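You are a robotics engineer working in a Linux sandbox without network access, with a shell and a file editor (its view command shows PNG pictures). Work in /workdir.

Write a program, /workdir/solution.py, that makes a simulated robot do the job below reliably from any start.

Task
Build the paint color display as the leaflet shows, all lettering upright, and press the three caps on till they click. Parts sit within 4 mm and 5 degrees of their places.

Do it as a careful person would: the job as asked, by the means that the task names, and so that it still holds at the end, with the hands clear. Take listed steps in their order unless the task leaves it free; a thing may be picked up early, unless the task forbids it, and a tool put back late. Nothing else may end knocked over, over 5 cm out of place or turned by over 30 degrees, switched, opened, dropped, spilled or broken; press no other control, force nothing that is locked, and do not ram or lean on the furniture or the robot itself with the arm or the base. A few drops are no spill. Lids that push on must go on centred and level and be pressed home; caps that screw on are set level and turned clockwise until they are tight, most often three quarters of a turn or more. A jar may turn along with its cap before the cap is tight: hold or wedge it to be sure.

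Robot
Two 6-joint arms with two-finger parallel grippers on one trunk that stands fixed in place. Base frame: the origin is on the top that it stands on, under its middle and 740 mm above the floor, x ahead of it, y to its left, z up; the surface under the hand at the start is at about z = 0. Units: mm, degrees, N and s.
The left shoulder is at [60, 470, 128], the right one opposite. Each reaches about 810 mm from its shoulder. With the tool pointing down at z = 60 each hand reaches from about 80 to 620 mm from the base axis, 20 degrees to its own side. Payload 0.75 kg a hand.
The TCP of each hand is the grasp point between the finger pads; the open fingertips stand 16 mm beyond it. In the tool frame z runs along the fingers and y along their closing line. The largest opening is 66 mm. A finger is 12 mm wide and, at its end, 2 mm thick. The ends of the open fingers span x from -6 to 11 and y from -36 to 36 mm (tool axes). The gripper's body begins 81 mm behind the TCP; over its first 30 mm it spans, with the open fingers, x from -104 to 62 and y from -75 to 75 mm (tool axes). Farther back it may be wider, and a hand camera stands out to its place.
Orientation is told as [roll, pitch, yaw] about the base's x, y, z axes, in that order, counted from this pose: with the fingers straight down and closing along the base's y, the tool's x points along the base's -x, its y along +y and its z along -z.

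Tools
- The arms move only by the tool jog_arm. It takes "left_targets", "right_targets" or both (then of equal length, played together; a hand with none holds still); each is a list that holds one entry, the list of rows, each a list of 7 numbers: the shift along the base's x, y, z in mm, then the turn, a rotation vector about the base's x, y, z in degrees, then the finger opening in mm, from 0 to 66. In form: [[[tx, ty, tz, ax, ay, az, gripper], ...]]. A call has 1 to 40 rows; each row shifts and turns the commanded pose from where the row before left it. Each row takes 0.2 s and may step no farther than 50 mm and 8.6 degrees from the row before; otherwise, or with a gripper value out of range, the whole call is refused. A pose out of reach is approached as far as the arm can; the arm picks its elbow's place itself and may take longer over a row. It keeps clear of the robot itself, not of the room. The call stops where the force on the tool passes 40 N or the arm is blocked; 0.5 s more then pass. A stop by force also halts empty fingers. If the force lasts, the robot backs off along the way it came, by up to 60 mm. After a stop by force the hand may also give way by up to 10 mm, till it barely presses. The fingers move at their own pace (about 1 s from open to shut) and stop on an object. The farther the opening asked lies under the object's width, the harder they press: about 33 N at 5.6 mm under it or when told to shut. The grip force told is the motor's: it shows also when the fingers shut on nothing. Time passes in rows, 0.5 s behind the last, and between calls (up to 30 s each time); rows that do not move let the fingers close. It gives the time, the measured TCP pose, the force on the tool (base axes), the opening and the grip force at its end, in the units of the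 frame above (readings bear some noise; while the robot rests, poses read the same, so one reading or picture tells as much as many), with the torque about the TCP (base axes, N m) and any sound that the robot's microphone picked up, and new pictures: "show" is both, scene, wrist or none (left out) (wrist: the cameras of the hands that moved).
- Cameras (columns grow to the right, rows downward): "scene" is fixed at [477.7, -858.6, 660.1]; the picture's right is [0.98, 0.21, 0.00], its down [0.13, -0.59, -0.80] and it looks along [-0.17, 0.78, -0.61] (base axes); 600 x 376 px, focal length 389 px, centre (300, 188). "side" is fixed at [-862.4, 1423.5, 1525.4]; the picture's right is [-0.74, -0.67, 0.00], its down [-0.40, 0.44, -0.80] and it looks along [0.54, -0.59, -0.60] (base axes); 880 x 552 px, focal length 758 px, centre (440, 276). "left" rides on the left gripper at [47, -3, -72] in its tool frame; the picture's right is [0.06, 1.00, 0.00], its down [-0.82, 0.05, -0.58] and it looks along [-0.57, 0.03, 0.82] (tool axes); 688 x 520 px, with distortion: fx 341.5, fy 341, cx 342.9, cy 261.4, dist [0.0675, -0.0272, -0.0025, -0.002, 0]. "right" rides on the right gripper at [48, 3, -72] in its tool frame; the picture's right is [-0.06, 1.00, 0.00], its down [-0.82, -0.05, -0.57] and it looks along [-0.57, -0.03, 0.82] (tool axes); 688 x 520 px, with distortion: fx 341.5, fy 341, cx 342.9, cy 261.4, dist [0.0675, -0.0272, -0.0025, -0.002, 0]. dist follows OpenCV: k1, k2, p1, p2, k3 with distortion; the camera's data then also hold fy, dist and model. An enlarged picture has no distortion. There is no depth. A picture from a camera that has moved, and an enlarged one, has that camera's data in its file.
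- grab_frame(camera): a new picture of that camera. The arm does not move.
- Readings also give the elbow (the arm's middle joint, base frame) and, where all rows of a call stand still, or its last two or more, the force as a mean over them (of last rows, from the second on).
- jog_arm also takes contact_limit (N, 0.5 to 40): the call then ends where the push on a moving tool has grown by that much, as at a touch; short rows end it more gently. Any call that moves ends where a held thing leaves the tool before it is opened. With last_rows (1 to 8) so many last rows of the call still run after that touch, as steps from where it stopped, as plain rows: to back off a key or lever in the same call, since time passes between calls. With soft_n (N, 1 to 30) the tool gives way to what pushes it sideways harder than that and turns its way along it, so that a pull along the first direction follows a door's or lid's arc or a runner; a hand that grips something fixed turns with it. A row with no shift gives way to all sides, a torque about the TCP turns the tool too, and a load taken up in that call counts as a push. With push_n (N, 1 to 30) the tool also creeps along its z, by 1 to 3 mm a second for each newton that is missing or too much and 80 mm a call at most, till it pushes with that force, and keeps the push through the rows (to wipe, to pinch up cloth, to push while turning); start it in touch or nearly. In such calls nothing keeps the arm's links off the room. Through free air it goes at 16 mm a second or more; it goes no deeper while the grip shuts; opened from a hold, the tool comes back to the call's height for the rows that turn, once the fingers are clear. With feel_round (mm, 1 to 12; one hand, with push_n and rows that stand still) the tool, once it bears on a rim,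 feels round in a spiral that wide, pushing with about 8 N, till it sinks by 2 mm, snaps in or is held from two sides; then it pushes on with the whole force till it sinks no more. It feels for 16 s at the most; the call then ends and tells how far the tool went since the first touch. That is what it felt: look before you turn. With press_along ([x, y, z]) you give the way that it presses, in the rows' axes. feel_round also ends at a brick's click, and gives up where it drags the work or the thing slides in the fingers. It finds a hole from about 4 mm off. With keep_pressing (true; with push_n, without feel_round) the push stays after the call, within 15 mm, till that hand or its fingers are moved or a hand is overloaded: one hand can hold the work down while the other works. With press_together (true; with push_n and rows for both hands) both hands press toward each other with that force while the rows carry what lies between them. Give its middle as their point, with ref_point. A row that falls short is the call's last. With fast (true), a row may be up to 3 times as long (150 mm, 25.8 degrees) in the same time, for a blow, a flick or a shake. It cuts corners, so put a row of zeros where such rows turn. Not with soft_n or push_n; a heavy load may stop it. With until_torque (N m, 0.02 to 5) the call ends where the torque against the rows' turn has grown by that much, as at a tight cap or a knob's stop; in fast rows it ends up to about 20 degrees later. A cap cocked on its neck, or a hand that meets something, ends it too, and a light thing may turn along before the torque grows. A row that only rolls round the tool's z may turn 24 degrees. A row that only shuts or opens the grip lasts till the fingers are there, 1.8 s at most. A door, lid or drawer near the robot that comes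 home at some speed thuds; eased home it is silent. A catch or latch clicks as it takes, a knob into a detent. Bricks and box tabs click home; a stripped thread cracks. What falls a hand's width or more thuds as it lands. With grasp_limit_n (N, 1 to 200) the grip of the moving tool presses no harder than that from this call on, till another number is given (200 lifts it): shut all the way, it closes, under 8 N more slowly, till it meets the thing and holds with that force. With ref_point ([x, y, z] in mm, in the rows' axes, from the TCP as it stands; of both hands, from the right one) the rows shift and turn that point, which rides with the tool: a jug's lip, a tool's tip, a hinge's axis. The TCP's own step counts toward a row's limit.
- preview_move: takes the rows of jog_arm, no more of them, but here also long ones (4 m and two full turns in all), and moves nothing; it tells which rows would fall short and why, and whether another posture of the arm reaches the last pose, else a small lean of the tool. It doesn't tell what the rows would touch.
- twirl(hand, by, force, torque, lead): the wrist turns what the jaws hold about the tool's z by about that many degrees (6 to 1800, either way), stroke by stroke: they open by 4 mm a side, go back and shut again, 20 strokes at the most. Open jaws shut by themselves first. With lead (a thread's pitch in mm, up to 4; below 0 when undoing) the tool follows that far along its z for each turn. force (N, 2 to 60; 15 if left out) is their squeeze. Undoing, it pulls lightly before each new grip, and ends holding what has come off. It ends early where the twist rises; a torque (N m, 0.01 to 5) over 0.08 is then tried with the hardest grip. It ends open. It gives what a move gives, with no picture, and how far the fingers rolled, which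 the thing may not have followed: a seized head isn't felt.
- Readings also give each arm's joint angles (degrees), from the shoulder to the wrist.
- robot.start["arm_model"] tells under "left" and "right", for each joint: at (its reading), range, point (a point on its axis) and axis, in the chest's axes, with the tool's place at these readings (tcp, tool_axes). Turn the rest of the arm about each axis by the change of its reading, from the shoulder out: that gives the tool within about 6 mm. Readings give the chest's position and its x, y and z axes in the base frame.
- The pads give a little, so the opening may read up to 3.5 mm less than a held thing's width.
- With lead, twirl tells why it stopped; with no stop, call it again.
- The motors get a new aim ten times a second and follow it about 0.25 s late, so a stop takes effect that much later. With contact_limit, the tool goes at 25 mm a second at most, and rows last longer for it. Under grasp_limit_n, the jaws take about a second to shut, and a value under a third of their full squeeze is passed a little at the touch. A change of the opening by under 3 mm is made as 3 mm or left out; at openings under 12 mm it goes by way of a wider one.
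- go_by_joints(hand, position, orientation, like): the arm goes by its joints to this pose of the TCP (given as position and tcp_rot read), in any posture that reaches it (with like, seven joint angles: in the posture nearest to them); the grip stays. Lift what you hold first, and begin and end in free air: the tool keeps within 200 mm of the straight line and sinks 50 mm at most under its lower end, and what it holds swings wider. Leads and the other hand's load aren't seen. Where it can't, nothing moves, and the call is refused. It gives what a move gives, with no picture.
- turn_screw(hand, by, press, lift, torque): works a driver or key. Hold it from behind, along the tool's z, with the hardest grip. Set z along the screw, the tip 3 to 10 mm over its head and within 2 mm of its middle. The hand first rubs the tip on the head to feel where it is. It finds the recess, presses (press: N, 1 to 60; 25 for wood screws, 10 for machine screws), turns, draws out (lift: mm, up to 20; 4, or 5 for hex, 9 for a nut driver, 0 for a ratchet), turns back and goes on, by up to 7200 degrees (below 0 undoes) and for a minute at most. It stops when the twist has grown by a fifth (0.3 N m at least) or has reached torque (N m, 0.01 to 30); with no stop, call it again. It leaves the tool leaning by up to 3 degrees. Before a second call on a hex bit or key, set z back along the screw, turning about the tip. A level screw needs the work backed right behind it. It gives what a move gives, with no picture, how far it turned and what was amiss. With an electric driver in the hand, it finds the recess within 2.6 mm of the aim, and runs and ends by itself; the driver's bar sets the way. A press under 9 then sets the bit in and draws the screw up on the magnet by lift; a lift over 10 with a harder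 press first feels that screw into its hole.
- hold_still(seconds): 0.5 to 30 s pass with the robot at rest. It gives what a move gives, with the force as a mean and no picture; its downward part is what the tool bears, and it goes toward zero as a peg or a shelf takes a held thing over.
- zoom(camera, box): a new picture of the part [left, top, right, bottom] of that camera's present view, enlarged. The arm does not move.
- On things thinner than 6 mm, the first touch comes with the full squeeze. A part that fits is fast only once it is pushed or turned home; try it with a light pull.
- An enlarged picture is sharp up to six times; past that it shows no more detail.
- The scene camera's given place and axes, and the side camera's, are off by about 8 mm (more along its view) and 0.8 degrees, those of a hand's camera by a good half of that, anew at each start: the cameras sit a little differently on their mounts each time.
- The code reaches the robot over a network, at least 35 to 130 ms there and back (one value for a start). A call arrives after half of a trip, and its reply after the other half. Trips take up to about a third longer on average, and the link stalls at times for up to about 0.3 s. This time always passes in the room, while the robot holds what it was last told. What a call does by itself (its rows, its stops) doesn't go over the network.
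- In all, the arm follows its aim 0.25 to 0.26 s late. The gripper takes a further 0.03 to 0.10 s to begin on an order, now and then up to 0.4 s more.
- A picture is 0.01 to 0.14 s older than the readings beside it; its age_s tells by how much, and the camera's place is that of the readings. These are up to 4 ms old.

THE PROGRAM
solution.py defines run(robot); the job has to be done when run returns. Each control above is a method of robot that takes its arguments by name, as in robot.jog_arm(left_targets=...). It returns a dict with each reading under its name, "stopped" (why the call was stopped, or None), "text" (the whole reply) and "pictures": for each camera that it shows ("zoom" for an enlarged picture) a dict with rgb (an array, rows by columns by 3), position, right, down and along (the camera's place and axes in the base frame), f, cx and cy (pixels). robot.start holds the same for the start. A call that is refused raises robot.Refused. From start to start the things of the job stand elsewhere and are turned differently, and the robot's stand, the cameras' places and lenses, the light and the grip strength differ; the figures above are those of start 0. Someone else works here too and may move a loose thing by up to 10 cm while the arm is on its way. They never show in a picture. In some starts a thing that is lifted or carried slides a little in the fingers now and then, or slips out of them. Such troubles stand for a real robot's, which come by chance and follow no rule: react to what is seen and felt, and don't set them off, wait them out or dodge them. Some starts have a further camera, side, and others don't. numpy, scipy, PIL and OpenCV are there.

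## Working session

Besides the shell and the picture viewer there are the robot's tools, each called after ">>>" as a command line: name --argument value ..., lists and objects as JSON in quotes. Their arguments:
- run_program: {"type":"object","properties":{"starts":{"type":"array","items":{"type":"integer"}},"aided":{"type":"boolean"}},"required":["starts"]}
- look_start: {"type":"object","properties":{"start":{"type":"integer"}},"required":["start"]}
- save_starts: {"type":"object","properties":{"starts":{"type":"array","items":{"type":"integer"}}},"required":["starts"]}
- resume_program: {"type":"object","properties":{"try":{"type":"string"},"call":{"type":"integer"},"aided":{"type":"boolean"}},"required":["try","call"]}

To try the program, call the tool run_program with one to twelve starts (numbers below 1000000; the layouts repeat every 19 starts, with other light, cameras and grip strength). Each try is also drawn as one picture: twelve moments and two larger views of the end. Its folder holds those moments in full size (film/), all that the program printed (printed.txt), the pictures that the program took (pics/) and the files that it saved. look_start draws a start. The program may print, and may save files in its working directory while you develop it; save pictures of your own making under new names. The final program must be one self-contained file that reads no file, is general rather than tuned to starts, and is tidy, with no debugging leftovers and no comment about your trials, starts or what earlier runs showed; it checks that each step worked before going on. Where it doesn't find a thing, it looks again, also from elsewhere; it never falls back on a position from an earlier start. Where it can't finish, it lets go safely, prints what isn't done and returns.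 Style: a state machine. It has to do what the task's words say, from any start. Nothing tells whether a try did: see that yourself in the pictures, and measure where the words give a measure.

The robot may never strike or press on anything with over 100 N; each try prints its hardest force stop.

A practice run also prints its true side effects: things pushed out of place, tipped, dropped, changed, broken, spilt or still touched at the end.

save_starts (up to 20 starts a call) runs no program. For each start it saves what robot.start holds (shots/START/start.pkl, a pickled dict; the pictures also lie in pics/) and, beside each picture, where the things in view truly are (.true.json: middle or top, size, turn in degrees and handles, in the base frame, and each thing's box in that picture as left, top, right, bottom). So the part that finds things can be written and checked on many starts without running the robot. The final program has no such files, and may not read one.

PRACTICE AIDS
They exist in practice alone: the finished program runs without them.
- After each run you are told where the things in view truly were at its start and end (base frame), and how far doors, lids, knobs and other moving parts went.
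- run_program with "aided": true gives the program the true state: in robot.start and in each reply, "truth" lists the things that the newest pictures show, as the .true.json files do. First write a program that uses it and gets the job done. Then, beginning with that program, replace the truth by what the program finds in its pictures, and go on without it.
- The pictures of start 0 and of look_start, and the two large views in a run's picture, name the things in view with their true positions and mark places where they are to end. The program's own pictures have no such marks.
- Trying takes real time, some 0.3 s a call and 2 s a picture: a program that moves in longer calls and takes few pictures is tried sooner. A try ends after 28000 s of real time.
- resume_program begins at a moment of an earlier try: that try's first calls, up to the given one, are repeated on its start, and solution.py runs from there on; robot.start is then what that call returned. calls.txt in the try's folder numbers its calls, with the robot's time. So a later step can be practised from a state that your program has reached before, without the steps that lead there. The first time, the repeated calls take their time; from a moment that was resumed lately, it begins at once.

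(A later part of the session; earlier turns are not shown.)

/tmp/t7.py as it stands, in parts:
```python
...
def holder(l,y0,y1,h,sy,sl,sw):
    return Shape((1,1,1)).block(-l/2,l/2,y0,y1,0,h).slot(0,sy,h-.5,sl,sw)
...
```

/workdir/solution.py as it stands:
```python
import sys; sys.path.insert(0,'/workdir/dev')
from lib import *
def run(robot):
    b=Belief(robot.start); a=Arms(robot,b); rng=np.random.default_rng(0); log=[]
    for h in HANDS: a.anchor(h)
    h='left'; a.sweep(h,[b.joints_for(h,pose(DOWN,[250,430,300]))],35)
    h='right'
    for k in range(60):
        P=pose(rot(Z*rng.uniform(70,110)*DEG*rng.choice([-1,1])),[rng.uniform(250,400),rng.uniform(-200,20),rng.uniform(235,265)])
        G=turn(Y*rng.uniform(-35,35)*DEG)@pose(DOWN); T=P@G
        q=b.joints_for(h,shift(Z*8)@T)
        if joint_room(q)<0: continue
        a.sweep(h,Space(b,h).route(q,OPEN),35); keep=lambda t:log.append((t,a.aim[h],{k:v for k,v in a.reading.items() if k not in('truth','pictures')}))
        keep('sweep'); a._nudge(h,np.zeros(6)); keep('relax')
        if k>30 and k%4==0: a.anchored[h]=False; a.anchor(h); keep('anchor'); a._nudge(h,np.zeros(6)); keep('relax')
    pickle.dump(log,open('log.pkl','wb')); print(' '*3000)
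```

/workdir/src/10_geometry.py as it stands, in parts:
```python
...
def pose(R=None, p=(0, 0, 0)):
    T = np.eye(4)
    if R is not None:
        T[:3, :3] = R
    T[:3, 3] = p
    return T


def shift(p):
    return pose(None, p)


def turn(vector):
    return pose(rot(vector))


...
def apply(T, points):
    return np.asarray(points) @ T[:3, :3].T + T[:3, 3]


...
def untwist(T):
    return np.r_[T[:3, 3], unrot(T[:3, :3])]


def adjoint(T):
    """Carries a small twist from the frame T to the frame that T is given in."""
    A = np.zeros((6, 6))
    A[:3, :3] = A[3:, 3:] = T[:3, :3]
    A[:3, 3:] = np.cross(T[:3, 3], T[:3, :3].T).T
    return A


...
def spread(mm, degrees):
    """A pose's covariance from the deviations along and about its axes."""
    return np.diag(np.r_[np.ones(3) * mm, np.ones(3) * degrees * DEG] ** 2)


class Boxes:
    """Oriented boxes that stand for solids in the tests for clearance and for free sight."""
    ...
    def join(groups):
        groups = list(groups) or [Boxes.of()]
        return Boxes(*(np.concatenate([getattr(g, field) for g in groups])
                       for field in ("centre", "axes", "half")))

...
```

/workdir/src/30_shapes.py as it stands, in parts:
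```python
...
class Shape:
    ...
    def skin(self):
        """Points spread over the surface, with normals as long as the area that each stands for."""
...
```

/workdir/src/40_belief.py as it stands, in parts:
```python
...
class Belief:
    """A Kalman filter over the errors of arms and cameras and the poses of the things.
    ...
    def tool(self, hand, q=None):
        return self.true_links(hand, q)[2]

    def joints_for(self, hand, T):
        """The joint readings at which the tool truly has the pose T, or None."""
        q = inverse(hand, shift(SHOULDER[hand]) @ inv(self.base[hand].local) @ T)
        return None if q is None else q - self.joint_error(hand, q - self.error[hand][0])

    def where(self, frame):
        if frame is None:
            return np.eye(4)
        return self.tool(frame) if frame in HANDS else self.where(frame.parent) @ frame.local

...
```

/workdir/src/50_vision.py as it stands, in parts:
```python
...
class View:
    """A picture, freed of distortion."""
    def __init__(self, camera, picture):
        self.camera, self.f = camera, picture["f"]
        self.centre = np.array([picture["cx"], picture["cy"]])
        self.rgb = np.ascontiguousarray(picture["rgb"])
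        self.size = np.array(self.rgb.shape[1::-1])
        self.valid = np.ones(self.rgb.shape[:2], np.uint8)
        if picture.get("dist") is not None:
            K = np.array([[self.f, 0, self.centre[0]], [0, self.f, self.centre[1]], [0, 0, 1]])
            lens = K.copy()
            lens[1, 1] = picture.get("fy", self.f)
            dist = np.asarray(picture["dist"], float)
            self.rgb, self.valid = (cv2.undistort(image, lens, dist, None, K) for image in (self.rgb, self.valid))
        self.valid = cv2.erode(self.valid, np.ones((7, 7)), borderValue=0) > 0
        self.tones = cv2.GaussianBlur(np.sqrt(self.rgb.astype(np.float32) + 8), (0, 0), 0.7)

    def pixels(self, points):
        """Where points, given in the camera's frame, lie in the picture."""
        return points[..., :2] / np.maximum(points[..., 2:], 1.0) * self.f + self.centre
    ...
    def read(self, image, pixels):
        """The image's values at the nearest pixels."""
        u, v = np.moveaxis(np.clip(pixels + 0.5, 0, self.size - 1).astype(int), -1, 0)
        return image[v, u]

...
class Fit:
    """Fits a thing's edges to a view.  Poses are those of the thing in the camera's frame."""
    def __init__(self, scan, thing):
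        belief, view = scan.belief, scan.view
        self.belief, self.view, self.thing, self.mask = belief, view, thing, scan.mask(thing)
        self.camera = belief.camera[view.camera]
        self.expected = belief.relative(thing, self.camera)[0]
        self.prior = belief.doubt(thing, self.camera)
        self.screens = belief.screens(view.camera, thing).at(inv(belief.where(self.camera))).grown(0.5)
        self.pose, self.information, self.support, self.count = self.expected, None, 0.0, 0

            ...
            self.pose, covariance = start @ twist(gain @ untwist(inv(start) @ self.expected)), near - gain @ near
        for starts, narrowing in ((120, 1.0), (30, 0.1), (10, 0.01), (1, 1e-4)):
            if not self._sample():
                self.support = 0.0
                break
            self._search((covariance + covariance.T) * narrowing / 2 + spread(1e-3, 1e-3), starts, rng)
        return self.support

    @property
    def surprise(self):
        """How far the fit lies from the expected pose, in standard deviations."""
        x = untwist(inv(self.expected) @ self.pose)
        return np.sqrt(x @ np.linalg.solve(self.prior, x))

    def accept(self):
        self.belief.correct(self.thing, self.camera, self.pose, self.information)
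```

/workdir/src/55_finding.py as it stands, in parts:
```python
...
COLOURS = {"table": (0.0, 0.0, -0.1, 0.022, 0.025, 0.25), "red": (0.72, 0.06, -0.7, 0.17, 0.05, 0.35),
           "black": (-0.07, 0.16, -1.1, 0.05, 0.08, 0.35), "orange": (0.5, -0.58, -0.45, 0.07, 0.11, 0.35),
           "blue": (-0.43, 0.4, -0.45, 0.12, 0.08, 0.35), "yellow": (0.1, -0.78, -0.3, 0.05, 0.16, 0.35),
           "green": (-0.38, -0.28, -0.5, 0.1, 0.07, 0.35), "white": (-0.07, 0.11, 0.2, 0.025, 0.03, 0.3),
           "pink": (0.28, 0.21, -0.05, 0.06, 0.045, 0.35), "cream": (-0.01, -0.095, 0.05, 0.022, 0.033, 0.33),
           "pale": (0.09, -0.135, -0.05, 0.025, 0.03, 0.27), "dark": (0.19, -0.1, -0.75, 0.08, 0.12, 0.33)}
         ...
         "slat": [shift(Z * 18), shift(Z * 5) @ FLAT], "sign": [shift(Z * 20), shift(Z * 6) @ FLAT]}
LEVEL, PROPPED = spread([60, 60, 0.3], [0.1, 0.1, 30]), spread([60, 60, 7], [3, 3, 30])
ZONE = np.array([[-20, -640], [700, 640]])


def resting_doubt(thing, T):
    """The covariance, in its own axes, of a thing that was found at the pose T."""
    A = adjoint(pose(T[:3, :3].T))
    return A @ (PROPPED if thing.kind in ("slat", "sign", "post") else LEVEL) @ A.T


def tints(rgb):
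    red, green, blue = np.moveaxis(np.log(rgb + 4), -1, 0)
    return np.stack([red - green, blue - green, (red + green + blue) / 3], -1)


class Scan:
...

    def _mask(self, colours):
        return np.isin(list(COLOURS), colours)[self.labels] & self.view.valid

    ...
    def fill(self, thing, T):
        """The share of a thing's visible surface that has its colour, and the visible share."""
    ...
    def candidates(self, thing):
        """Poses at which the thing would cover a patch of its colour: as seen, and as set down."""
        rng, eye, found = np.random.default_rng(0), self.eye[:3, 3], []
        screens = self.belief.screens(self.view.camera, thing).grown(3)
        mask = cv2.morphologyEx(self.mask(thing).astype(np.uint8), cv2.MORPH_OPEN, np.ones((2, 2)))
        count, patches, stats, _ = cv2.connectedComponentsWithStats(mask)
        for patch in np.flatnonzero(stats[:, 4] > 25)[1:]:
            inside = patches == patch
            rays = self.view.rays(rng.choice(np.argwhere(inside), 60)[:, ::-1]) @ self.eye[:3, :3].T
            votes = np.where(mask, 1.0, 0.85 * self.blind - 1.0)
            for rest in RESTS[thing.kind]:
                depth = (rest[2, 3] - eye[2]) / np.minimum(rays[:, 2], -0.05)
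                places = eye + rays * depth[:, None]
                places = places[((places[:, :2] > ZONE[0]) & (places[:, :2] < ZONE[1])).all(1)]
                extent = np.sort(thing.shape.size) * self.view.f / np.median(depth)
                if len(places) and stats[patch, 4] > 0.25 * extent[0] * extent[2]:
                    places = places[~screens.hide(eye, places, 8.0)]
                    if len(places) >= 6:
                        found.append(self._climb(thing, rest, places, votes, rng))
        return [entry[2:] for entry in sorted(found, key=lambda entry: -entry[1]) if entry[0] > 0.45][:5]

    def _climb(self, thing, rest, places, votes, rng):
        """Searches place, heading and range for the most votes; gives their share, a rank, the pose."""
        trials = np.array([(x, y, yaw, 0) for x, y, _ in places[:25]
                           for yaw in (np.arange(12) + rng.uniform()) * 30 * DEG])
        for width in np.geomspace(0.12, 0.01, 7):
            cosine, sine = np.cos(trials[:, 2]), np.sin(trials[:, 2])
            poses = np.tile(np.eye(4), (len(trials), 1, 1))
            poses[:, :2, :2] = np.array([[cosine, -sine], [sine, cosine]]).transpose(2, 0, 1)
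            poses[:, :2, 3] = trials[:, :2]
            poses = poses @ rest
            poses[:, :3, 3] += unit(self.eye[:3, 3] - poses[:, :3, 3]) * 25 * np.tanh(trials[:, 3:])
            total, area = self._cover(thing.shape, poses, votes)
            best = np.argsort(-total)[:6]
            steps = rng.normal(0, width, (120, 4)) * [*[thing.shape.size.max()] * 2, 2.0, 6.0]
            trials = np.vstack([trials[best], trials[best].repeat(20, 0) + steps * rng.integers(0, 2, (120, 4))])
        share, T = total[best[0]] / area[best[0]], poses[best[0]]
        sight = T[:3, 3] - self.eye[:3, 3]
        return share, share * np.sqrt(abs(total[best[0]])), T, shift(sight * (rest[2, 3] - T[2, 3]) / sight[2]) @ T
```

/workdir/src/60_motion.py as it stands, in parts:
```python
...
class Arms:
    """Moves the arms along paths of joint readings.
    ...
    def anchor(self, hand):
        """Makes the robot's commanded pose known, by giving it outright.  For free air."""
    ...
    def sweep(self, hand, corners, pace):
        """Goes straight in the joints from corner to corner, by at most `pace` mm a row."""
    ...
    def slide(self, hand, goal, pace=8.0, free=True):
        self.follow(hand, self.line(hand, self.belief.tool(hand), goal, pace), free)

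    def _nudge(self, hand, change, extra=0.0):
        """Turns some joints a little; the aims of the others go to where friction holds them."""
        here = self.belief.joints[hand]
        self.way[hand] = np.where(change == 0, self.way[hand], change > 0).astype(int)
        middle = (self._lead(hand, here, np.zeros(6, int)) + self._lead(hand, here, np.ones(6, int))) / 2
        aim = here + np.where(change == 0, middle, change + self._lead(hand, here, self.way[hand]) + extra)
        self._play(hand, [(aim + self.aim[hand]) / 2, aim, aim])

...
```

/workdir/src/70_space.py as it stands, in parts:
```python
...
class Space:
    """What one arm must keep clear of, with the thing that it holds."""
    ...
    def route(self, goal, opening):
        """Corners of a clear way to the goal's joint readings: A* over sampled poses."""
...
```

```bash
cd /workdir; python - <<'E'
s=open('src/55_finding.py').read()
old=s[s.index('def tints(rgb)'):s.index('    def _mask(self')]
new='''def table_tint(belief, view):
    """The most common tint where a view should show the table; None if it shows too little."""
    grid = np.c_[np.random.default_rng(0).uniform([0, -600], [520, 600], (6000, 2)), np.zeros(6000)]
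    points = apply(inv(belief.where(belief.camera[view.camera])), grid)
    pixels = view.pixels(points)
    seen = view.read(view.tints, pixels[(points[:, 2] > 30) & view.read(view.valid, pixels)])
    if len(seen) < 300:
        return None
    seen = seen[seen[:, 2] > np.percentile(seen[:, 2], 75) - 0.4]
    tint = np.median(seen, 0)
    for width in (0.06, 0.04, 0.03):
        near = np.linalg.norm(seen[:, :2] - tint[:2], axis=1) < width
        tint = np.median(seen[near], 0) if near.any() else tint
    return tint


class Scan:
    """A view's pixels, sorted by colour."""

    def __init__(self, belief, view, table):
        self.belief, self.view = belief, view
        tints = view.tints - table.astype(np.float32)
        costs = [((tints - model[:3]) / model[3:]) ** 2 @ np.ones(3, np.float32) + 2 * np.log(model[3:]).sum()
                 for model in np.array(list(COLOURS.values()), np.float32)]
        self.labels = np.argmin(costs, 0)
        self.blind = self._mask(["black"]) | ~view.valid

    @property
    def eye(self):
        return self.belief.where(self.belief.camera[self.view.camera])

'''
s=s.replace(old,new)
s=s.replace('''def resting_doubt(thing, T):
    """The covariance, in its own axes, of a thing that was found at the pose T."""
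    A = adjoint(pose(T[:3, :3].T))
    return A @ (PROPPED if thing.kind in ("slat", "sign", "post") else LEVEL) @ A.T
''','''def in_own_axes(covariance, T):
    """A covariance along the axes that T is given in, turned to T's own axes."""
    A = adjoint(pose(T[:3, :3].T))
    return A @ covariance @ A.T
''')
s=s.replace('''LEVEL, PROPPED = spread([60, 60, 0.3], [0.1, 0.1, 30]), spread([60, 60, 7], [3, 3, 30])
''','''LEVEL, PROPPED = spread([60, 60, 0.3], [0.1, 0.1, 30]), spread([60, 60, 7], [3, 3, 30])
RESTING = {"slat": PROPPED, "sign": PROPPED, "post": PROPPED, "cap": spread([60, 60, 0.5], 0.1)}
SOLITARY = ("slat", "sign", "cap")
''')
old=s[s.index('                    if len(places) >= 6:'):s.index('    def _climb')]
new='''                    if len(places) >= 6:
                        total, area, *poses = self._climb(thing, rest, places, votes, rng)
                        if total > 0.45 * max(area, stats[patch, 4] * (thing.kind in SOLITARY)):
                            found.append((total / max(area, stats[patch, 4]), *poses))
        return sorted(found, key=lambda entry: -entry[0])[:5]

'''
s=s.replace(old,new)
s=s.replace("gives their share, a rank, the pose.","gives votes, area and poses.")
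s=s.replace('''        share, T = total[best[0]] / area[best[0]], poses[best[0]]
''','''        T = poses[best[0]]
''').replace("return share, share * np.sqrt(abs(total[best[0]])), T,","return total[best[0]], area[best[0]], T,")
s=s.replace('''        """Poses at which the thing would cover a patch of its colour: as seen, and as set down."""''','''        """Where the thing would match a patch of its colour: overlap, pose as seen and as at rest."""''')
s=s.replace('''            inside = patches == patch
            rays = self.view.rays(rng.choice(np.argwhere(inside), 60)[:, ::-1]) @ self.eye[:3, :3].T
            votes = np.where(mask, 1.0, 0.85 * self.blind - 1.0)
''','''            rays = self.view.rays(rng.choice(np.argwhere(patches == patch), 60)[:, ::-1]) @ self.eye[:3, :3].T
''').replace('''        count, patches, stats, _ = cv2''','''        votes = np.where(mask, 1.0, 0.85 * self.blind - 1.0)
        _, patches, stats, _ = cv2''')
open('src/55_finding.py','w').write(s)
s=open('src/50_vision.py').read()
s=s.replace('''(0, 0), 0.7)
''','''(0, 0), 0.7)
        red, green, blue = cv2.split(np.log(cv2.GaussianBlur(self.rgb.astype(np.float32), (0, 0), 1.0) + 4))
        self.tints = cv2.merge([red - green, blue - green, (red + green + blue) / 3])
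''')
open('src/50_vision.py','w').write(s)
E
cat > src/57_eyes.py <<'E'
# ---------------------------------------------------------------------------- keeping track of the things

class Eyes:
    """Takes pictures and feeds what they show to the belief."""

    def __init__(self, robot, belief):
        self.robot, self.belief = robot, belief
        self.frames = {camera: View(camera, robot.start["pictures"][camera]) for camera in belief.camera}
        self.tables = {camera: [] for camera in belief.camera}
        for view in self.frames.values():
            self._note_table(view)

    def _note_table(self, view):
        tint = table_tint(self.belief, view)
        if tint is not None:
            self.tables[view.camera].append(tint)

    def _scan(self, view):
        tints = self.tables[view.camera] or sum(self.tables.values(), [])
        return Scan(self.belief, view, np.median(tints, 0))

    def wide(self, camera, calibrating=False):
        view = View(camera, self.robot.grab_frame(camera=camera)["pictures"][camera])
        if calibrating:
            self._note_table(view)
        scan = self._scan(view)
        if camera in HANDS and self.belief.opening[camera] > OPEN - 0.5:
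            self.track(scan, self.belief.fingers[camera])
        return scan

    def close(self, camera, points, margin):
        """An enlarged view of some points with `margin` mm round them; None if they are out of view."""
        frame = self.frames[camera]
        points = apply(inv(self.belief.where(self.belief.camera[camera])), points)
        pixels = frame.pixels(points)
        if points[:, 2].min() < 30 or not frame.read(frame.valid, pixels).any():
            return None
        pixels = np.clip(pixels, 0, frame.size)
        extent = np.ptp(pixels, axis=0) + 2 * margin * frame.f / points[:, 2].min()
        size = frame.size * np.clip((extent / frame.size).max(), 1 / 6, 1)
        corner = np.clip((pixels.min(0) + pixels.max(0) - size) / 2, 0, frame.size - size)
        box = [int(value) for value in (*corner, *(corner + size))]
        return self._scan(View(camera, self.robot.zoom(camera=camera, box=box)["pictures"]["zoom"]))

    @staticmethod
    def _started(scan, thing, seen):
        """A fit that starts from a pose which the colours suggest, and has to agree with them."""
        fit = Fit(scan, thing)
        fit.run(inv(scan.eye) @ seen)
        share, fit.shown = scan.fill(thing, scan.eye @ fit.pose)
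        if share < 0.72 or fit.shown < 0.5 or fit.surprise > 5:
            fit.support = 0.0
        return fit

    def track(self, scan, thing):
        """Refines the pose of a known thing; says whether it was seen, or None if out of sight."""
        fit = Fit(scan, thing)
        vagueness = fit.vagueness()
        if vagueness is None:
            return None
        fit.run()
        if vagueness > 8 and thing.kind != "fingers" and thing.parent is None:
            fits = [self._started(scan, thing, seen @ turn(Z * flip))
                    for _, seen, _ in scan.candidates(thing) for flip in (0, np.pi)]
            fit = max(fits + [self._started(scan, thing, scan.eye @ fit.pose)], key=lambda fit: fit.merit)
        if fit.support < 0.48 or fit.surprise > 5:
            return False
        fit.accept()
        return True

    def _best_find(self, scan, thing, near=None):
        """The best fit of a thing anywhere in a view or near a point, and its pose at rest."""
        best = (0.0, None, None)
        for (overlap, seen, rested), flip in itertools.product(scan.candidates(thing), (0, np.pi)):
            if (flip and thing.kind not in ("plinth", "holder")) or (
                    near is not None and np.linalg.norm(rested[:3, 3] - near[0]) > near[1]):
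                continue
            self._rest(thing, rested @ turn(Z * flip))
            fit = self._started(scan, thing, seen @ turn(Z * flip))
            small = thing.kind in SOLITARY
            if fit.support > (0.42 if small else 0.6) and fit.shown > (0.75 if small else 0.6):
                best = max(best, (fit.support + overlap, fit, thing.local), key=lambda entry: entry[0])
        thing.known = False
        return best[1:]

    def _rest(self, thing, T):
        self.belief.put(thing, None, T, in_own_axes(RESTING.get(thing.kind, LEVEL), T))

    def discover(self, scan, thing, near=None):
        """Searches a wide view for a thing; a small one has to stand an enlarged look as well."""
        fit, rested = self._best_find(scan, thing, near)
        if fit and thing.kind in SOLITARY:
            closer = self.close(scan.view.camera, apply(scan.eye @ fit.pose, thing.shape.skin[0]), 25)
            fit, rested = self._best_find(closer, thing, (rested[:3, 3], 40)) if closer else (None, None)
        if fit:
            self._rest(thing, rested)
            fit.accept()
        return bool(fit)

    def study(self, camera):
        """Tracks the known things in a wide view and searches it for the others."""
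        scan, things = self.wide(camera, calibrating=True), self.belief.things
        waiting = [thing for thing in things if thing.known and thing.parent not in HANDS]
        for _ in range(2):
            waiting = [thing for thing in waiting if self.track(scan, thing) is False]
        for thing in things:
            if not thing.known and thing.kind != "post":
                if self.discover(scan, thing) and thing.kind == "holder":
                    self._stock(thing)

    def _stock(self, holder):
        """Expects the posts in their holder."""
        posts = [thing for thing in self.belief.things if thing.kind == "post"]
        for k, post in enumerate(posts):
            self.belief.put(post, holder, shift([(k - 1) * HOLDER_PITCH, HOLDER_ROW, 93 - HOLDER_TOP]),
                            spread([0.7, 0.7, 0.3], [0.5, 0.5, 1.0]))
E
python - <<'E'
s=open('/workdir/src/50_vision.py').read()
s=s.replace('''    def accept(self):''','''    @property
    def merit(self):
        return self.support * np.sqrt(self.count) - 0.1 * self.surprise ** 2

    def accept(self):''')
s=s.replace("self.pose, self.information, self.support, self.count = self.expected, None, 0.0, 0","self.pose, self.information, self.support, self.count, self.shown = self.expected, None, 0.0, 0, 1.0")
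open('/workdir/src/50_vision.py','w').write(s)
E
cat > dev/build.py <<'E'
"""python dev/build.py [main.py]: concatenates src into solution.py; with an argument, adds the dev hooks and that file"""
import glob,sys
text='\n\n'.join(open(f).read().rstrip('\n')+'\n' for f in sorted(glob.glob('/workdir/src/[0-9]*.py')))
if len(sys.argv)>1:
    text+='\n\n'+open('/workdir/dev/hooks.py').read()
    if sys.argv[1]!='-': text+='\n\n'+open(sys.argv[1]).read()
compile(text,'solution.py','exec'); open('/workdir/solution.py','w').write(text); print(text.count('\n'),'lines')
E
cat > dev/hooks.py <<'E'
# ======== development hooks (never in the final program)
import pickle,time,os,json
np.set_printoptions(precision=2,suppress=True,linewidth=200)
DEV=dict(n=0,truth=[],calls=0,t0=time.time(),pending=None,time=0)
def say(*a): print(f"[{DEV['calls']} {DEV['time']:.0f}s]",*a,flush=True)
class Wrap:
    def __init__(s,r): s._r=r; s.start=r.start; s.Refused=r.Refused; DEV['truth']=r.start.get('truth') or []
    def __getattr__(s,n):
        f=getattr(s._r,n)
        def g(**k):
            DEV['calls']+=1; r=f(**k); DEV['time']=r.get('time_s',DEV['time'])
            if r.get('truth'): DEV['truth']=r['truth']
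            for key in r:
                if 'sound' in key or 'heard' in key: say('SOUND',key,r[key])
            if r.get('stopped'): say('STOPPED',r['stopped'])
            return r
        return g
def flush_overlay():
    p=DEV['pending']
    if not p: return
    DEV['pending']=None; im=np.clip(p['view'].rgb*1.25,0,255).astype(np.uint8); txt=[]
    for name,px,m,ok,t in p['fits']:
        for u,k in zip(px,m): cv2.circle(im,tuple(np.round(u).astype(int)),1,((0,255,0) if ok else (0,200,255)) if k>.4 else (255,0,0),-1)
        txt.append(t)
    if p['view'].camera in HANDS: im=np.ascontiguousarray(im[::-1,::-1])
    cv2.putText(im,f"{p['n']} {p['view'].camera}",(4,16),0,.6,(255,0,255),2)
    os.makedirs('ov',exist_ok=True); cv2.imwrite(f"ov/{p['n']:04d}.jpg",im[...,::-1],[1,88])
    say(f"  pic{p['n']} {p['view'].camera} f{p['view'].f:.0f}",' '.join(txt))
_scan0=Eyes._scan
def _scan(self,view):
    flush_overlay(); DEV['pending']=dict(view=view,n=DEV['calls'],fits=[]); return _scan0(self,view)
Eyes._scan=_scan
def note_fit(f,ok):
    p=DEV['pending']
    if p and f.view is p['view'] and hasattr(f,'match') and len(f.match)==len(f.pixels):
        d=untwist(inv(f.expected)@f.pose)
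        p['fits'].append((f.thing.name,f.pixels,f.match,ok,f"{'' if ok else '!'}{f.thing.name}:{f.support:.2f}/{f.surprise:.1f}"+(f"/{np.linalg.norm(d[:3]):.1f}mm" if f.thing.kind!='fingers' else '')))
_acc0=Fit.accept
def _acc(f): note_fit(f,True); _acc0(f)
Fit.accept=_acc
_run0=Fit.run
def _run(f,start=None):
    DEV['last']=f; return _run0(f,start)
Fit.run=_run
_track0=Eyes.track
def _track(self,scan,thing,*a,**k):
    r=_track0(self,scan,thing,*a,**k)
    if r is False: note_fit(DEV['last'],False)
    return r
Eyes.track=_track
def dump_belief(b,name):
    d=dict(P=b.P,error=b.error,joints=b.joints,opening=b.opening,mount=b.mount,
        frames={k:{n:f.local for n,f in getattr(b,k).items()} for k in('base','camera','fingers')},
        things=[(t.name,t.kind,t.known,t.parent if t.parent is None or t.parent in HANDS else b.things.index(t.parent),t.local) for t in b.things])
    pickle.dump(d,open(name,'wb'))
E
cat > /tmp/main1.py <<'E'
NAMES=[('plinth','plinth'),('tray','tray'),('holder','holder'),('leaflet','leaflet')]+[('post','post')]*3+[('rail','rail'),('sign','sign')]+[(c,'slat') for c in 'red black orange blue yellow green white pink'.split()]+[('cap','cap')]*3
POSES=[(220,60,300,10,0),(330,130,290,8,0),(120,170,300,12,-80),(130,290,310,22,0),(280,300,300,15,0),(260,500,300,17,20),(430,470,280,14,0),(430,280,270,5,0)]
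def run(robot):
    robot=Wrap(robot); b=Belief(robot.start); a=Arms(robot,b)
    for n,k in NAMES: b.add(n,k)
    e=Eyes(robot,b); haze=[Boxes.of((0,720,-640,640,0,190)),Boxes.of((560,720,-640,640,0,280))]
    def go(h,T,more=()): a.sweep(h,Space(b,h,more=more).route(b.joints_for(h,T),OPEN),45); a._nudge(h,np.zeros(6))
    for h in HANDS: a.anchor(h)
    for h in HANDS: a.slide(h,shift(Z*55)@b.tool(h),25)
    for h in ('right','left'):
        go(OTHER[h],pose(DOWN,[250,430*SIDE[OTHER[h]],300]),haze)
        for x,y,z,p,yaw in POSES:
            go(h,pose(rot(Z*yaw*SIDE[h]*DEG)@rot(Y*p*DEG)@DOWN,[x,y*SIDE[h],z]),haze); e.study(h)
    go('left',pose(DOWN,[250,430,300]),haze)
    for c in b.camera:
        if c not in HANDS: e.study(c)
    flush_overlay(); dump_belief(b,'belief.pkl'); say('missing',[t.name for t in b.things if not t.known],time.time()-DEV['t0'])
    print(' '*2500)
E
python dev/build.py /tmp/main1.py
```

```text
1323 lines
```

>>> run_program --starts '[9,12]' --aided true

```text
start 9: the program crashed; ended at 6 s after 4 calls; force stops 0; side effects: none; picture: runs/014_start9/film.png
truly, at the start (base frame, mm): display plinth middle [257.0, -11.0, 17.0], turned -92.0 degrees; title sign middle [68.0, -245.0, 16.0], turned 103.0 degrees; top rail middle [137.0, -115.0, 6.0], turned 91.0 degrees; grooved post middle [332.0, -216.0, 93.0], turned -70.0 degrees; grooved post middle [355.0, -278.0, 93.0], turned -70.0 degrees; grooved post middle [377.0, -340.0, 93.0], turned -70.0 degrees; red sample slat middle [560.0, 208.0, 16.0], turned -144.0 degrees; orange sample slat middle [263.0, 315.0, 22.0], turned -87.0 degrees; yellow sample slat middle [372.0, 9.0, 16.0], turned -68.0 degrees; white sample slat middle [106.0,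 63.0, 16.0], turned -132.0 degrees; black sample slat middle [65.0, 173.0, 16.0], turned 86.0 degrees; blue sample slat middle [291.0, 416.0, 16.0], turned 153.0 degrees; green sample slat middle [386.0, 186.0, 16.0], turned -135.0 degrees; pink sample slat middle [396.0, 342.0, 16.0], turned -52.0 degrees; china post cap middle [471.0, -440.0, 12.0], turned 27.0 degrees; china post cap middle [93.0, -339.0, 12.0], turned 154.0 degrees
truly, at the end (base frame, mm): display plinth middle [257.0, -11.0, 17.0], turned -92.0 degrees; title sign middle [68.0, -245.0, 16.0], turned 103.0 degrees; top rail middle [137.0, -115.0, 6.0], turned 91.0 degrees; grooved post middle [332.0, -216.0, 93.0], turned -70.0 degrees; grooved post middle [355.0, -278.0, 93.0], turned -70.0 degrees; grooved post middle [377.0, -340.0, 93.0], turned -70.0 degrees; red sample slat middle [560.0, 208.0, 16.0], turned -144.0 degrees; orange sample slat middle [263.0, 315.0, 22.0], turned -87.0 degrees; yellow sample slat middle [372.0, 9.0, 16.0], turned -68.0 degrees; white sample slat middle [106.0, 63.0, 16.0], turned -132.0 degrees; black sample slat middle [65.0, 173.0, 16.0], turned 86.0 degrees; blue sample slat middle [291.0, 416.0, 16.0], turned 153.0 degrees; green sample slat middle [386.0, 186.0, 16.0], turned -135.0 degrees; pink sample slat middle [396.0, 342.0, 16.0], turned -52.0 degrees; china post cap middle [471.0, -440.0, 12.0], turned 27.0 degrees; china post cap middle [93.0, -339.0, 12.0], turned 154.0 degrees
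Traceback (most recent call last):
  File "solution.py", line 1316, in run
    go(OTHER[h],pose(DOWN,[250,430*SIDE[OTHER[h]],300]),haze)
    ~~^^^^^^^^^^^^^^^^^^^^^^^^^^^^^^^^^^^^^^^^^^^^^^^^^^^^^^^
  File "solution.py", line 1312, in go
    def go(h,T,more=()): a.sweep(h,Space(b,h,more=more).route(b.joints_for(h,T),OPEN),45); a._nudge(h,np.zeros(6))
                                   ~~~~~~~~~~~~~~~~~~~~~~~~~~^^^^^^^^^^^^^^^^^^^^^^^^
  File "solution.py", line 1246, in route
    raise Setback(f"no clear way for the {hand} arm")
<run_path>.Setback: no clear way for the left arm

start 12: the program crashed; ended at 2 s after 2 calls; force stops 0; side effects: none; picture: runs/014_start12/film.png
truly, at the start (base frame, mm): display plinth middle [413.0, -84.0, 17.0], turned 88.0 degrees; title sign middle [277.0, -97.0, 28.0], turned 162.0 degrees; top rail middle [268.0, -132.0, 6.0], turned 90.0 degrees; grooved post middle [320.0, -309.0, 93.0], turned -90.0 degrees; grooved post middle [320.0, -375.0, 93.0], turned -90.0 degrees; grooved post middle [320.0, -441.0, 93.0], turned -90.0 degrees; red sample slat middle [240.0, 190.0, 16.0], turned 72.0 degrees; orange sample slat middle [135.0, 304.0, 16.0], turned 175.0 degrees; yellow sample slat middle [452.0, 91.0, 5.0], turned 13.0 degrees; white sample slat middle [292.0, 274.0, 22.0], turned -90.0 degrees; black sample slat middle [139.0, 159.0, 16.0], turned 96.0 degrees; blue sample slat middle [489.0, 363.0, 16.0], turned -30.0 degrees; green sample slat middle [253.0, 55.0, 16.0], turned 137.0 degrees; pink sample slat middle [552.0, 231.0, 16.0], turned 76.0 degrees; china post cap middle [129.0, -13.0, 12.0], turned -100.0 degrees; china post cap middle [518.0, -428.0, 12.0], turned -20.0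 degrees
truly, at the end (base frame, mm): display plinth middle [413.0, -84.0, 17.0], turned 88.0 degrees; title sign middle [277.0, -97.0, 28.0], turned 162.0 degrees; top rail middle [268.0, -132.0, 6.0], turned 90.0 degrees; grooved post middle [320.0, -309.0, 93.0], turned -90.0 degrees; grooved post middle [320.0, -375.0, 93.0], turned -90.0 degrees; grooved post middle [320.0, -441.0, 93.0], turned -90.0 degrees; red sample slat middle [240.0, 190.0, 16.0], turned 72.0 degrees; orange sample slat middle [135.0, 304.0, 16.0], turned 175.0 degrees; yellow sample slat middle [452.0, 91.0, 5.0], turned 13.0 degrees; white sample slat middle [292.0, 274.0, 22.0], turned -90.0 degrees; black sample slat middle [139.0, 159.0, 16.0], turned 96.0 degrees; blue sample slat middle [489.0, 363.0, 16.0], turned -30.0 degrees; green sample slat middle [253.0, 55.0, 16.0], turned 137.0 degrees; pink sample slat middle [552.0, 231.0, 16.0], turned 76.0 degrees; china post cap middle [129.0, -13.0, 12.0], turned -100.0 degrees; china post cap middle [518.0, -428.0, 12.0], turned -20.0 degrees
Traceback (most recent call last):
  File "solution.py", line 1314, in run
    for h in HANDS: a.slide(h,shift(Z*55)@b.tool(h),25)
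                    ~~~~~~~^^^^^^^^^^^^^^^^^^^^^^^^^^^^
  File "solution.py", line 1124, in slide
    self.follow(hand, self.line(hand, self.belief.tool(hand), goal, pace), free)
                      ~~~~~~~~~^^^^^^^^^^^^^^^^^^^^^^^^^^^^^^^^^^^^^^^^^^
  File "solution.py", line 1120, in line
    raise Setback(f"the {hand} arm cannot reach that far")
<run_path>.Setback: the left arm cannot reach that far
```

```bash
cd /workdir; ls; wc -l src/* dev/*; cat src/00_head.py src/10_geometry.py src/20_kinematics.py
```

```text
dev
pics
runs
shots
solution.py
src
start0
     25 src/00_head.py
    134 src/10_geometry.py
     92 src/20_kinematics.py
    184 src/30_shapes.py
    163 src/40_belief.py
    155 src/50_vision.py
    128 src/55_finding.py
    116 src/57_eyes.py
    176 src/60_motion.py
     55 src/70_space.py
      0 dev/__pycache__
      7 dev/build.py
    491 dev/cal1.pkl
    127 dev/fit0.py
     55 dev/hooks.py
     40 dev/kin.py
     40 dev/lib.py
     11 dev/mont.py
     34 dev/pfit.py
     35 dev/xlib.py
   2068 total
"""Builds the paint color display with two arms.

The readings of the arms are some millimetres and degrees off, so one Kalman filter holds the
errors of arms and cameras together with the poses of all things.  It is fed by fitting the
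edges of the things' known shapes to pictures.  A state machine (class Job) takes the leaflet's
steps in their order: find the part, plan a grip, pick, hand over if need be, align under the
other hand's camera, insert, and check.  Lengths are in mm, angles in radians.
"""
import functools
import heapq
import itertools

import cv2
import numpy as np

HANDS = ("left", "right")
OTHER = {"left": "right", "right": "left"}
SIDE = {"left": 1, "right": -1}
X, Y, Z = np.eye(3)
DEG = np.pi / 180
OPEN = 66.0


class Setback(Exception):
    """A step did not work out; the state machine decides how to go on."""
# ---------------------------------------------------------------------------- geometry

def rot(vector):
    return cv2.Rodrigues(np.asarray(vector, float))[0]


def unrot(R):
    """The rotation vector of R."""
    axis = np.array([R[2, 1] - R[1, 2], R[0, 2] - R[2, 0], R[1, 0] - R[0, 1]]) / 2
    sine, cosine = np.linalg.norm(axis), (np.trace(R) - 1) / 2
    if sine > 1e-6:
        return axis * np.arctan2(sine, cosine) / sine
    return axis if cosine > 0 else cv2.Rodrigues(R)[0].ravel()


def unit(v):
    return v / (np.linalg.norm(v, axis=-1, keepdims=True) + 1e-12)


def pose(R=None, p=(0, 0, 0)):
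    T = np.eye(4)
    if R is not None:
        T[:3, :3] = R
    T[:3, 3] = p
    return T


def shift(p):
    return pose(None, p)


def turn(vector):
    return pose(rot(vector))


def inv(T):
    return pose(T[:3, :3].T, -T[:3, :3].T @ T[:3, 3])


def apply(T, points):
    return np.asarray(points) @ T[:3, :3].T + T[:3, 3]


def twist(x):
    """The pose of a shift x[:3] and a rotation vector x[3:]."""
    return pose(rot(x[3:]), x[:3])


def untwist(T):
    return np.r_[T[:3, 3], unrot(T[:3, :3])]


def adjoint(T):
    """Carries a small twist from the frame T to the frame that T is given in."""
    A = np.zeros((6, 6))
    A[:3, :3] = A[3:, 3:] = T[:3, :3]
    A[:3, 3:] = np.cross(T[:3, 3], T[:3, :3].T).T
    return A


def apart(A, B):
    """Distance and angle between two poses."""
    x = untwist(inv(A) @ B)
    return np.linalg.norm(x[:3]), np.linalg.norm(x[3:])


def heading(T):
    return np.arctan2(T[1, 0], T[0, 0])


def spread(mm, degrees):
    """A pose's covariance from the deviations along and about its axes."""
    return np.diag(np.r_[np.ones(3) * mm, np.ones(3) * degrees * DEG] ** 2)


class Boxes:
    """Oriented boxes that stand for solids in the tests for clearance and for free sight."""

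    def __init__(self, centre, axes, half):
        self.centre, self.axes, self.half = centre, axes, half

    @staticmethod
    def of(*spans):
        """Boxes along the axes, each given as (x0, x1, y0, y1, z0, z1)."""
        s = np.array(spans, float).reshape(-1, 3, 2)
        return Boxes(s.mean(2), np.tile(np.eye(3), (len(s), 1, 1)), abs(s[..., 1] - s[..., 0]) / 2)

    @staticmethod
    def join(groups):
        groups = list(groups) or [Boxes.of()]
        return Boxes(*(np.concatenate([getattr(g, field) for g in groups])
                       for field in ("centre", "axes", "half")))

    def at(self, T):
        return Boxes(apply(T, self.centre), T[:3, :3] @ self.axes, self.half)

    def grown(self, margin):
        return Boxes(self.centre, self.axes, np.maximum(self.half + margin, 0.05))

    def reach(self):
        return (abs(self.axes) * self.half[:, None]).sum(2)

    def gap(self, other, most=30.0):
        """The least separation from the other boxes, up to `most`; negative where they overlap."""
        between = other.centre[None] - self.centre[:, None]
        i, j = np.nonzero((abs(between) < self.reach()[:, None] + other.reach()[None] + most).all(2))
        if not len(i):
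            return most
        a, b = self.half[i], other.half[j]
        back = self.axes[i].transpose(0, 2, 1)
        R, t = back @ other.axes[j], (back @ between[i, j][..., None])[..., 0]
        A = abs(R)
        own = abs(t) - a - (A * b[:, None]).sum(2)
        theirs = abs((R * t[..., None]).sum(1)) - b - (A * a[..., None]).sum(1)
        u, v = [1, 2, 0], [2, 0, 1]
        crossed = (abs(t[:, v, None] * R[:, u] - t[:, u, None] * R[:, v])
                   - a[:, u, None] * A[:, v] - a[:, v, None] * A[:, u]
                   - b[:, None, u] * A[:, :, v] - b[:, None, v] * A[:, :, u])
        sine = np.sqrt(np.maximum(1 - R * R, 1e-9))
        crossed = np.where(sine > 0.02, crossed / sine, -np.inf).max((1, 2))
        return min(most, np.maximum(np.maximum(own.max(1), theirs.max(1)), crossed).min())

    def hide(self, eye, points, slack=1.0):
        """Which points lie more than `slack` behind the surface of a box, seen from the eye."""
        low, high = np.minimum(points.min(0), eye), np.maximum(points.max(0), eye)
        near = (abs(self.centre - (low + high) / 2) < self.reach() + (high - low) / 2).all(1)
        axes, half = self.axes[near], self.half[near, None]
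        origin = ((eye - self.centre[near])[:, None] @ axes)
        rays = points - eye
        step = unit(rays)[None] @ axes
        step = np.where(abs(step) < 1e-9, 1e-9, step)
        first, second = (-half - origin) / step, (half - origin) / step
        enter, leave = np.minimum(first, second).max(2), np.maximum(first, second).min(2)
        return ((enter < leave) & (enter > 0) & (enter < np.linalg.norm(rays, axis=1) - slack)).any(0)
# ---------------------------------------------------------------------------- the arms' build
# Joints: yaw, shoulder, elbow, forearm roll, wrist pitch, tool roll.

SHOULDER = {hand: np.array([60.0, 470.0 * SIDE[hand], 128.1]) for hand in HANDS}
UPPER_ARM, BEND, FOREARM, HAND = 305.9, 11.216 * DEG, 299.83, 199.8
JOINT_LOW = np.array([-120, -85, 30, -165, 14, -170]) * DEG
JOINT_HIGH = np.array([120, 66, 165, 165, 120, 170]) * DEG
DOWN = np.diag([-1.0, 1.0, -1.0])

PALM = Boxes.of((-20, 32, -75, 75, -120, -81), (30, 63, -10, 10, -98, -73),
                (-104, -60, -30, 30, -140, -85), (-60, -20, -22, 22, -140, -95),
                (-35, 35, -38, 38, -215, -120))
FINGER = ((-3, 9, 0, 4, 8, 16), (-6, 12, 0, 7, 0, 8), (-9, 14, 0, 10, -10, 0), (-12, 17, 0.5, 13, -20, -10),
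          (-20, 25, 1, 22, -40, -20), (-27, 31, 2, 26, -81, -40))
UPPER_BOX = Boxes.of((-30, 30, -45, 45, 90, UPPER_ARM + 30))
FORE_BOX = Boxes.of((-30, 30, -42, 42, -30, FOREARM + 10))
MAST = Boxes.of((-50, 50, -50, 50, 0, 250), (-120, 30, -50, 50, 250, 700))
ARM_FEET = Boxes.join(Boxes.of((-98, 98, -40, 40, 0, 15), (-62, 62, -26, 26, 15, 95)).at(
    pose(rot(Z * k * 45 * DEG), SHOULDER[hand] * [1, 1, 0])) for hand in HANDS for k in range(4))

ROOM = Boxes.of((-200, 900, -1200, 1200, -50, 0), (725, 900, -1200, 1200, 0, 900),
                (-100, 725, 670, 1200, 0, 120), (-100, 725, -1200, -690, 0, 120))


def links(hand, q):
    """The poses of upper arm, forearm and tool, and each joint's axis with a point on it."""
    base = rot(Z * q[0])
    upper = pose(base @ rot(Y * (q[1] + BEND)), SHOULDER[hand])
    fore = pose(base @ rot(Y * (q[1] + q[2])), apply(upper, Z * UPPER_ARM))
    wrist = apply(fore, Z * FOREARM)
    rolled = fore[:3, :3] @ rot(Z * q[3])
    R = rolled @ rot(Y * q[4]) @ rot(Z * q[5])
    axes = np.array([Z, base[:, 1], base[:, 1], fore[:3, 2], rolled[:, 1], R[:, 2]])
    points = np.array([SHOULDER[hand], SHOULDER[hand], fore[:3, 3], wrist, wrist, wrist])
    return upper, fore, pose(R, wrist + HAND * R[:, 2]), axes, points


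def forward(hand, q):
    return links(hand, q)[2]


def inverse(hand, T):
    """The joint angles for a pose of the tool, with the elbow up; None beyond the arm's length."""
    wrist = T[:3, 3] - HAND * T[:3, 2] - SHOULDER[hand]
    cosine = (wrist @ wrist - UPPER_ARM ** 2 - FOREARM ** 2) / (2 * UPPER_ARM * FOREARM)
    if abs(cosine) > 1:
        return None
    fold = np.arccos(cosine)
    yaw = np.arctan2(wrist[1], wrist[0])
    lean = (np.arctan2(np.hypot(*wrist[:2]), wrist[2])
            - np.arctan2(FOREARM * np.sin(fold), UPPER_ARM + FOREARM * cosine))
    M = (rot(Z * yaw) @ rot(Y * (lean + fold))).T @ T[:3, :3]
    return np.array([yaw, lean - BEND, fold + BEND, np.arctan2(M[1, 2], M[0, 2]),
                     np.arccos(np.clip(M[2, 2], -1, 1)), np.arctan2(M[2, 1], -M[2, 0])])


def joint_room(q):
    """How far the joints are from the ends of the ranges in use; negative beyond them."""
    return -1.0 if q is None else min((q - JOINT_LOW).min(), (JOINT_HIGH - q).min())


@functools.lru_cache(256)
def finger_boxes(opening):
    g = opening / 2
    return Boxes.of(*[(x0, x1, s * (g + y0), s * (g + y1), z0, z1)
                      for s in (1, -1) for x0, x1, y0, y1, z0, z1 in FINGER])


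@functools.lru_cache(256)
def gripper_boxes(opening):
    return Boxes.join([finger_boxes(opening), PALM])


def read_tool(reading, hand):
    roll, pitch, yaw = np.radians(reading[hand + "_tcp_rot"])
    return pose(rot(Z * yaw) @ rot(Y * pitch) @ rot(X * roll) @ DOWN, reading[hand + "_position"])


def read_joints(reading, hand):
    """The joint angles that agree best with their rounded readings and with the tool's."""
    q = np.radians(reading[hand + "_joint angles"])[[0, 1, 3, 4, 5, 6]]
    q[[0, 3, 5]] *= -SIDE[hand]
    _, _, tool, axes, points = links(hand, q)
    T, scale = read_tool(reading, hand), 0.6 * DEG
    J = np.c_[np.cross(axes, tool[:3, 3] - points) * scale, axes].T
    miss = np.r_[(T[:3, 3] - tool[:3, 3]) * scale, unrot(T[:3, :3] @ tool[:3, :3].T)]
    return q + np.linalg.solve(J.T @ J + np.eye(6), J.T @ miss)


def read_camera(picture):
    U, _, V = np.linalg.svd(np.array([picture["right"], picture["down"], picture["along"]]).T)
    return pose(U @ V, picture["position"])wc: dev/__pycache__: Is a directory
```

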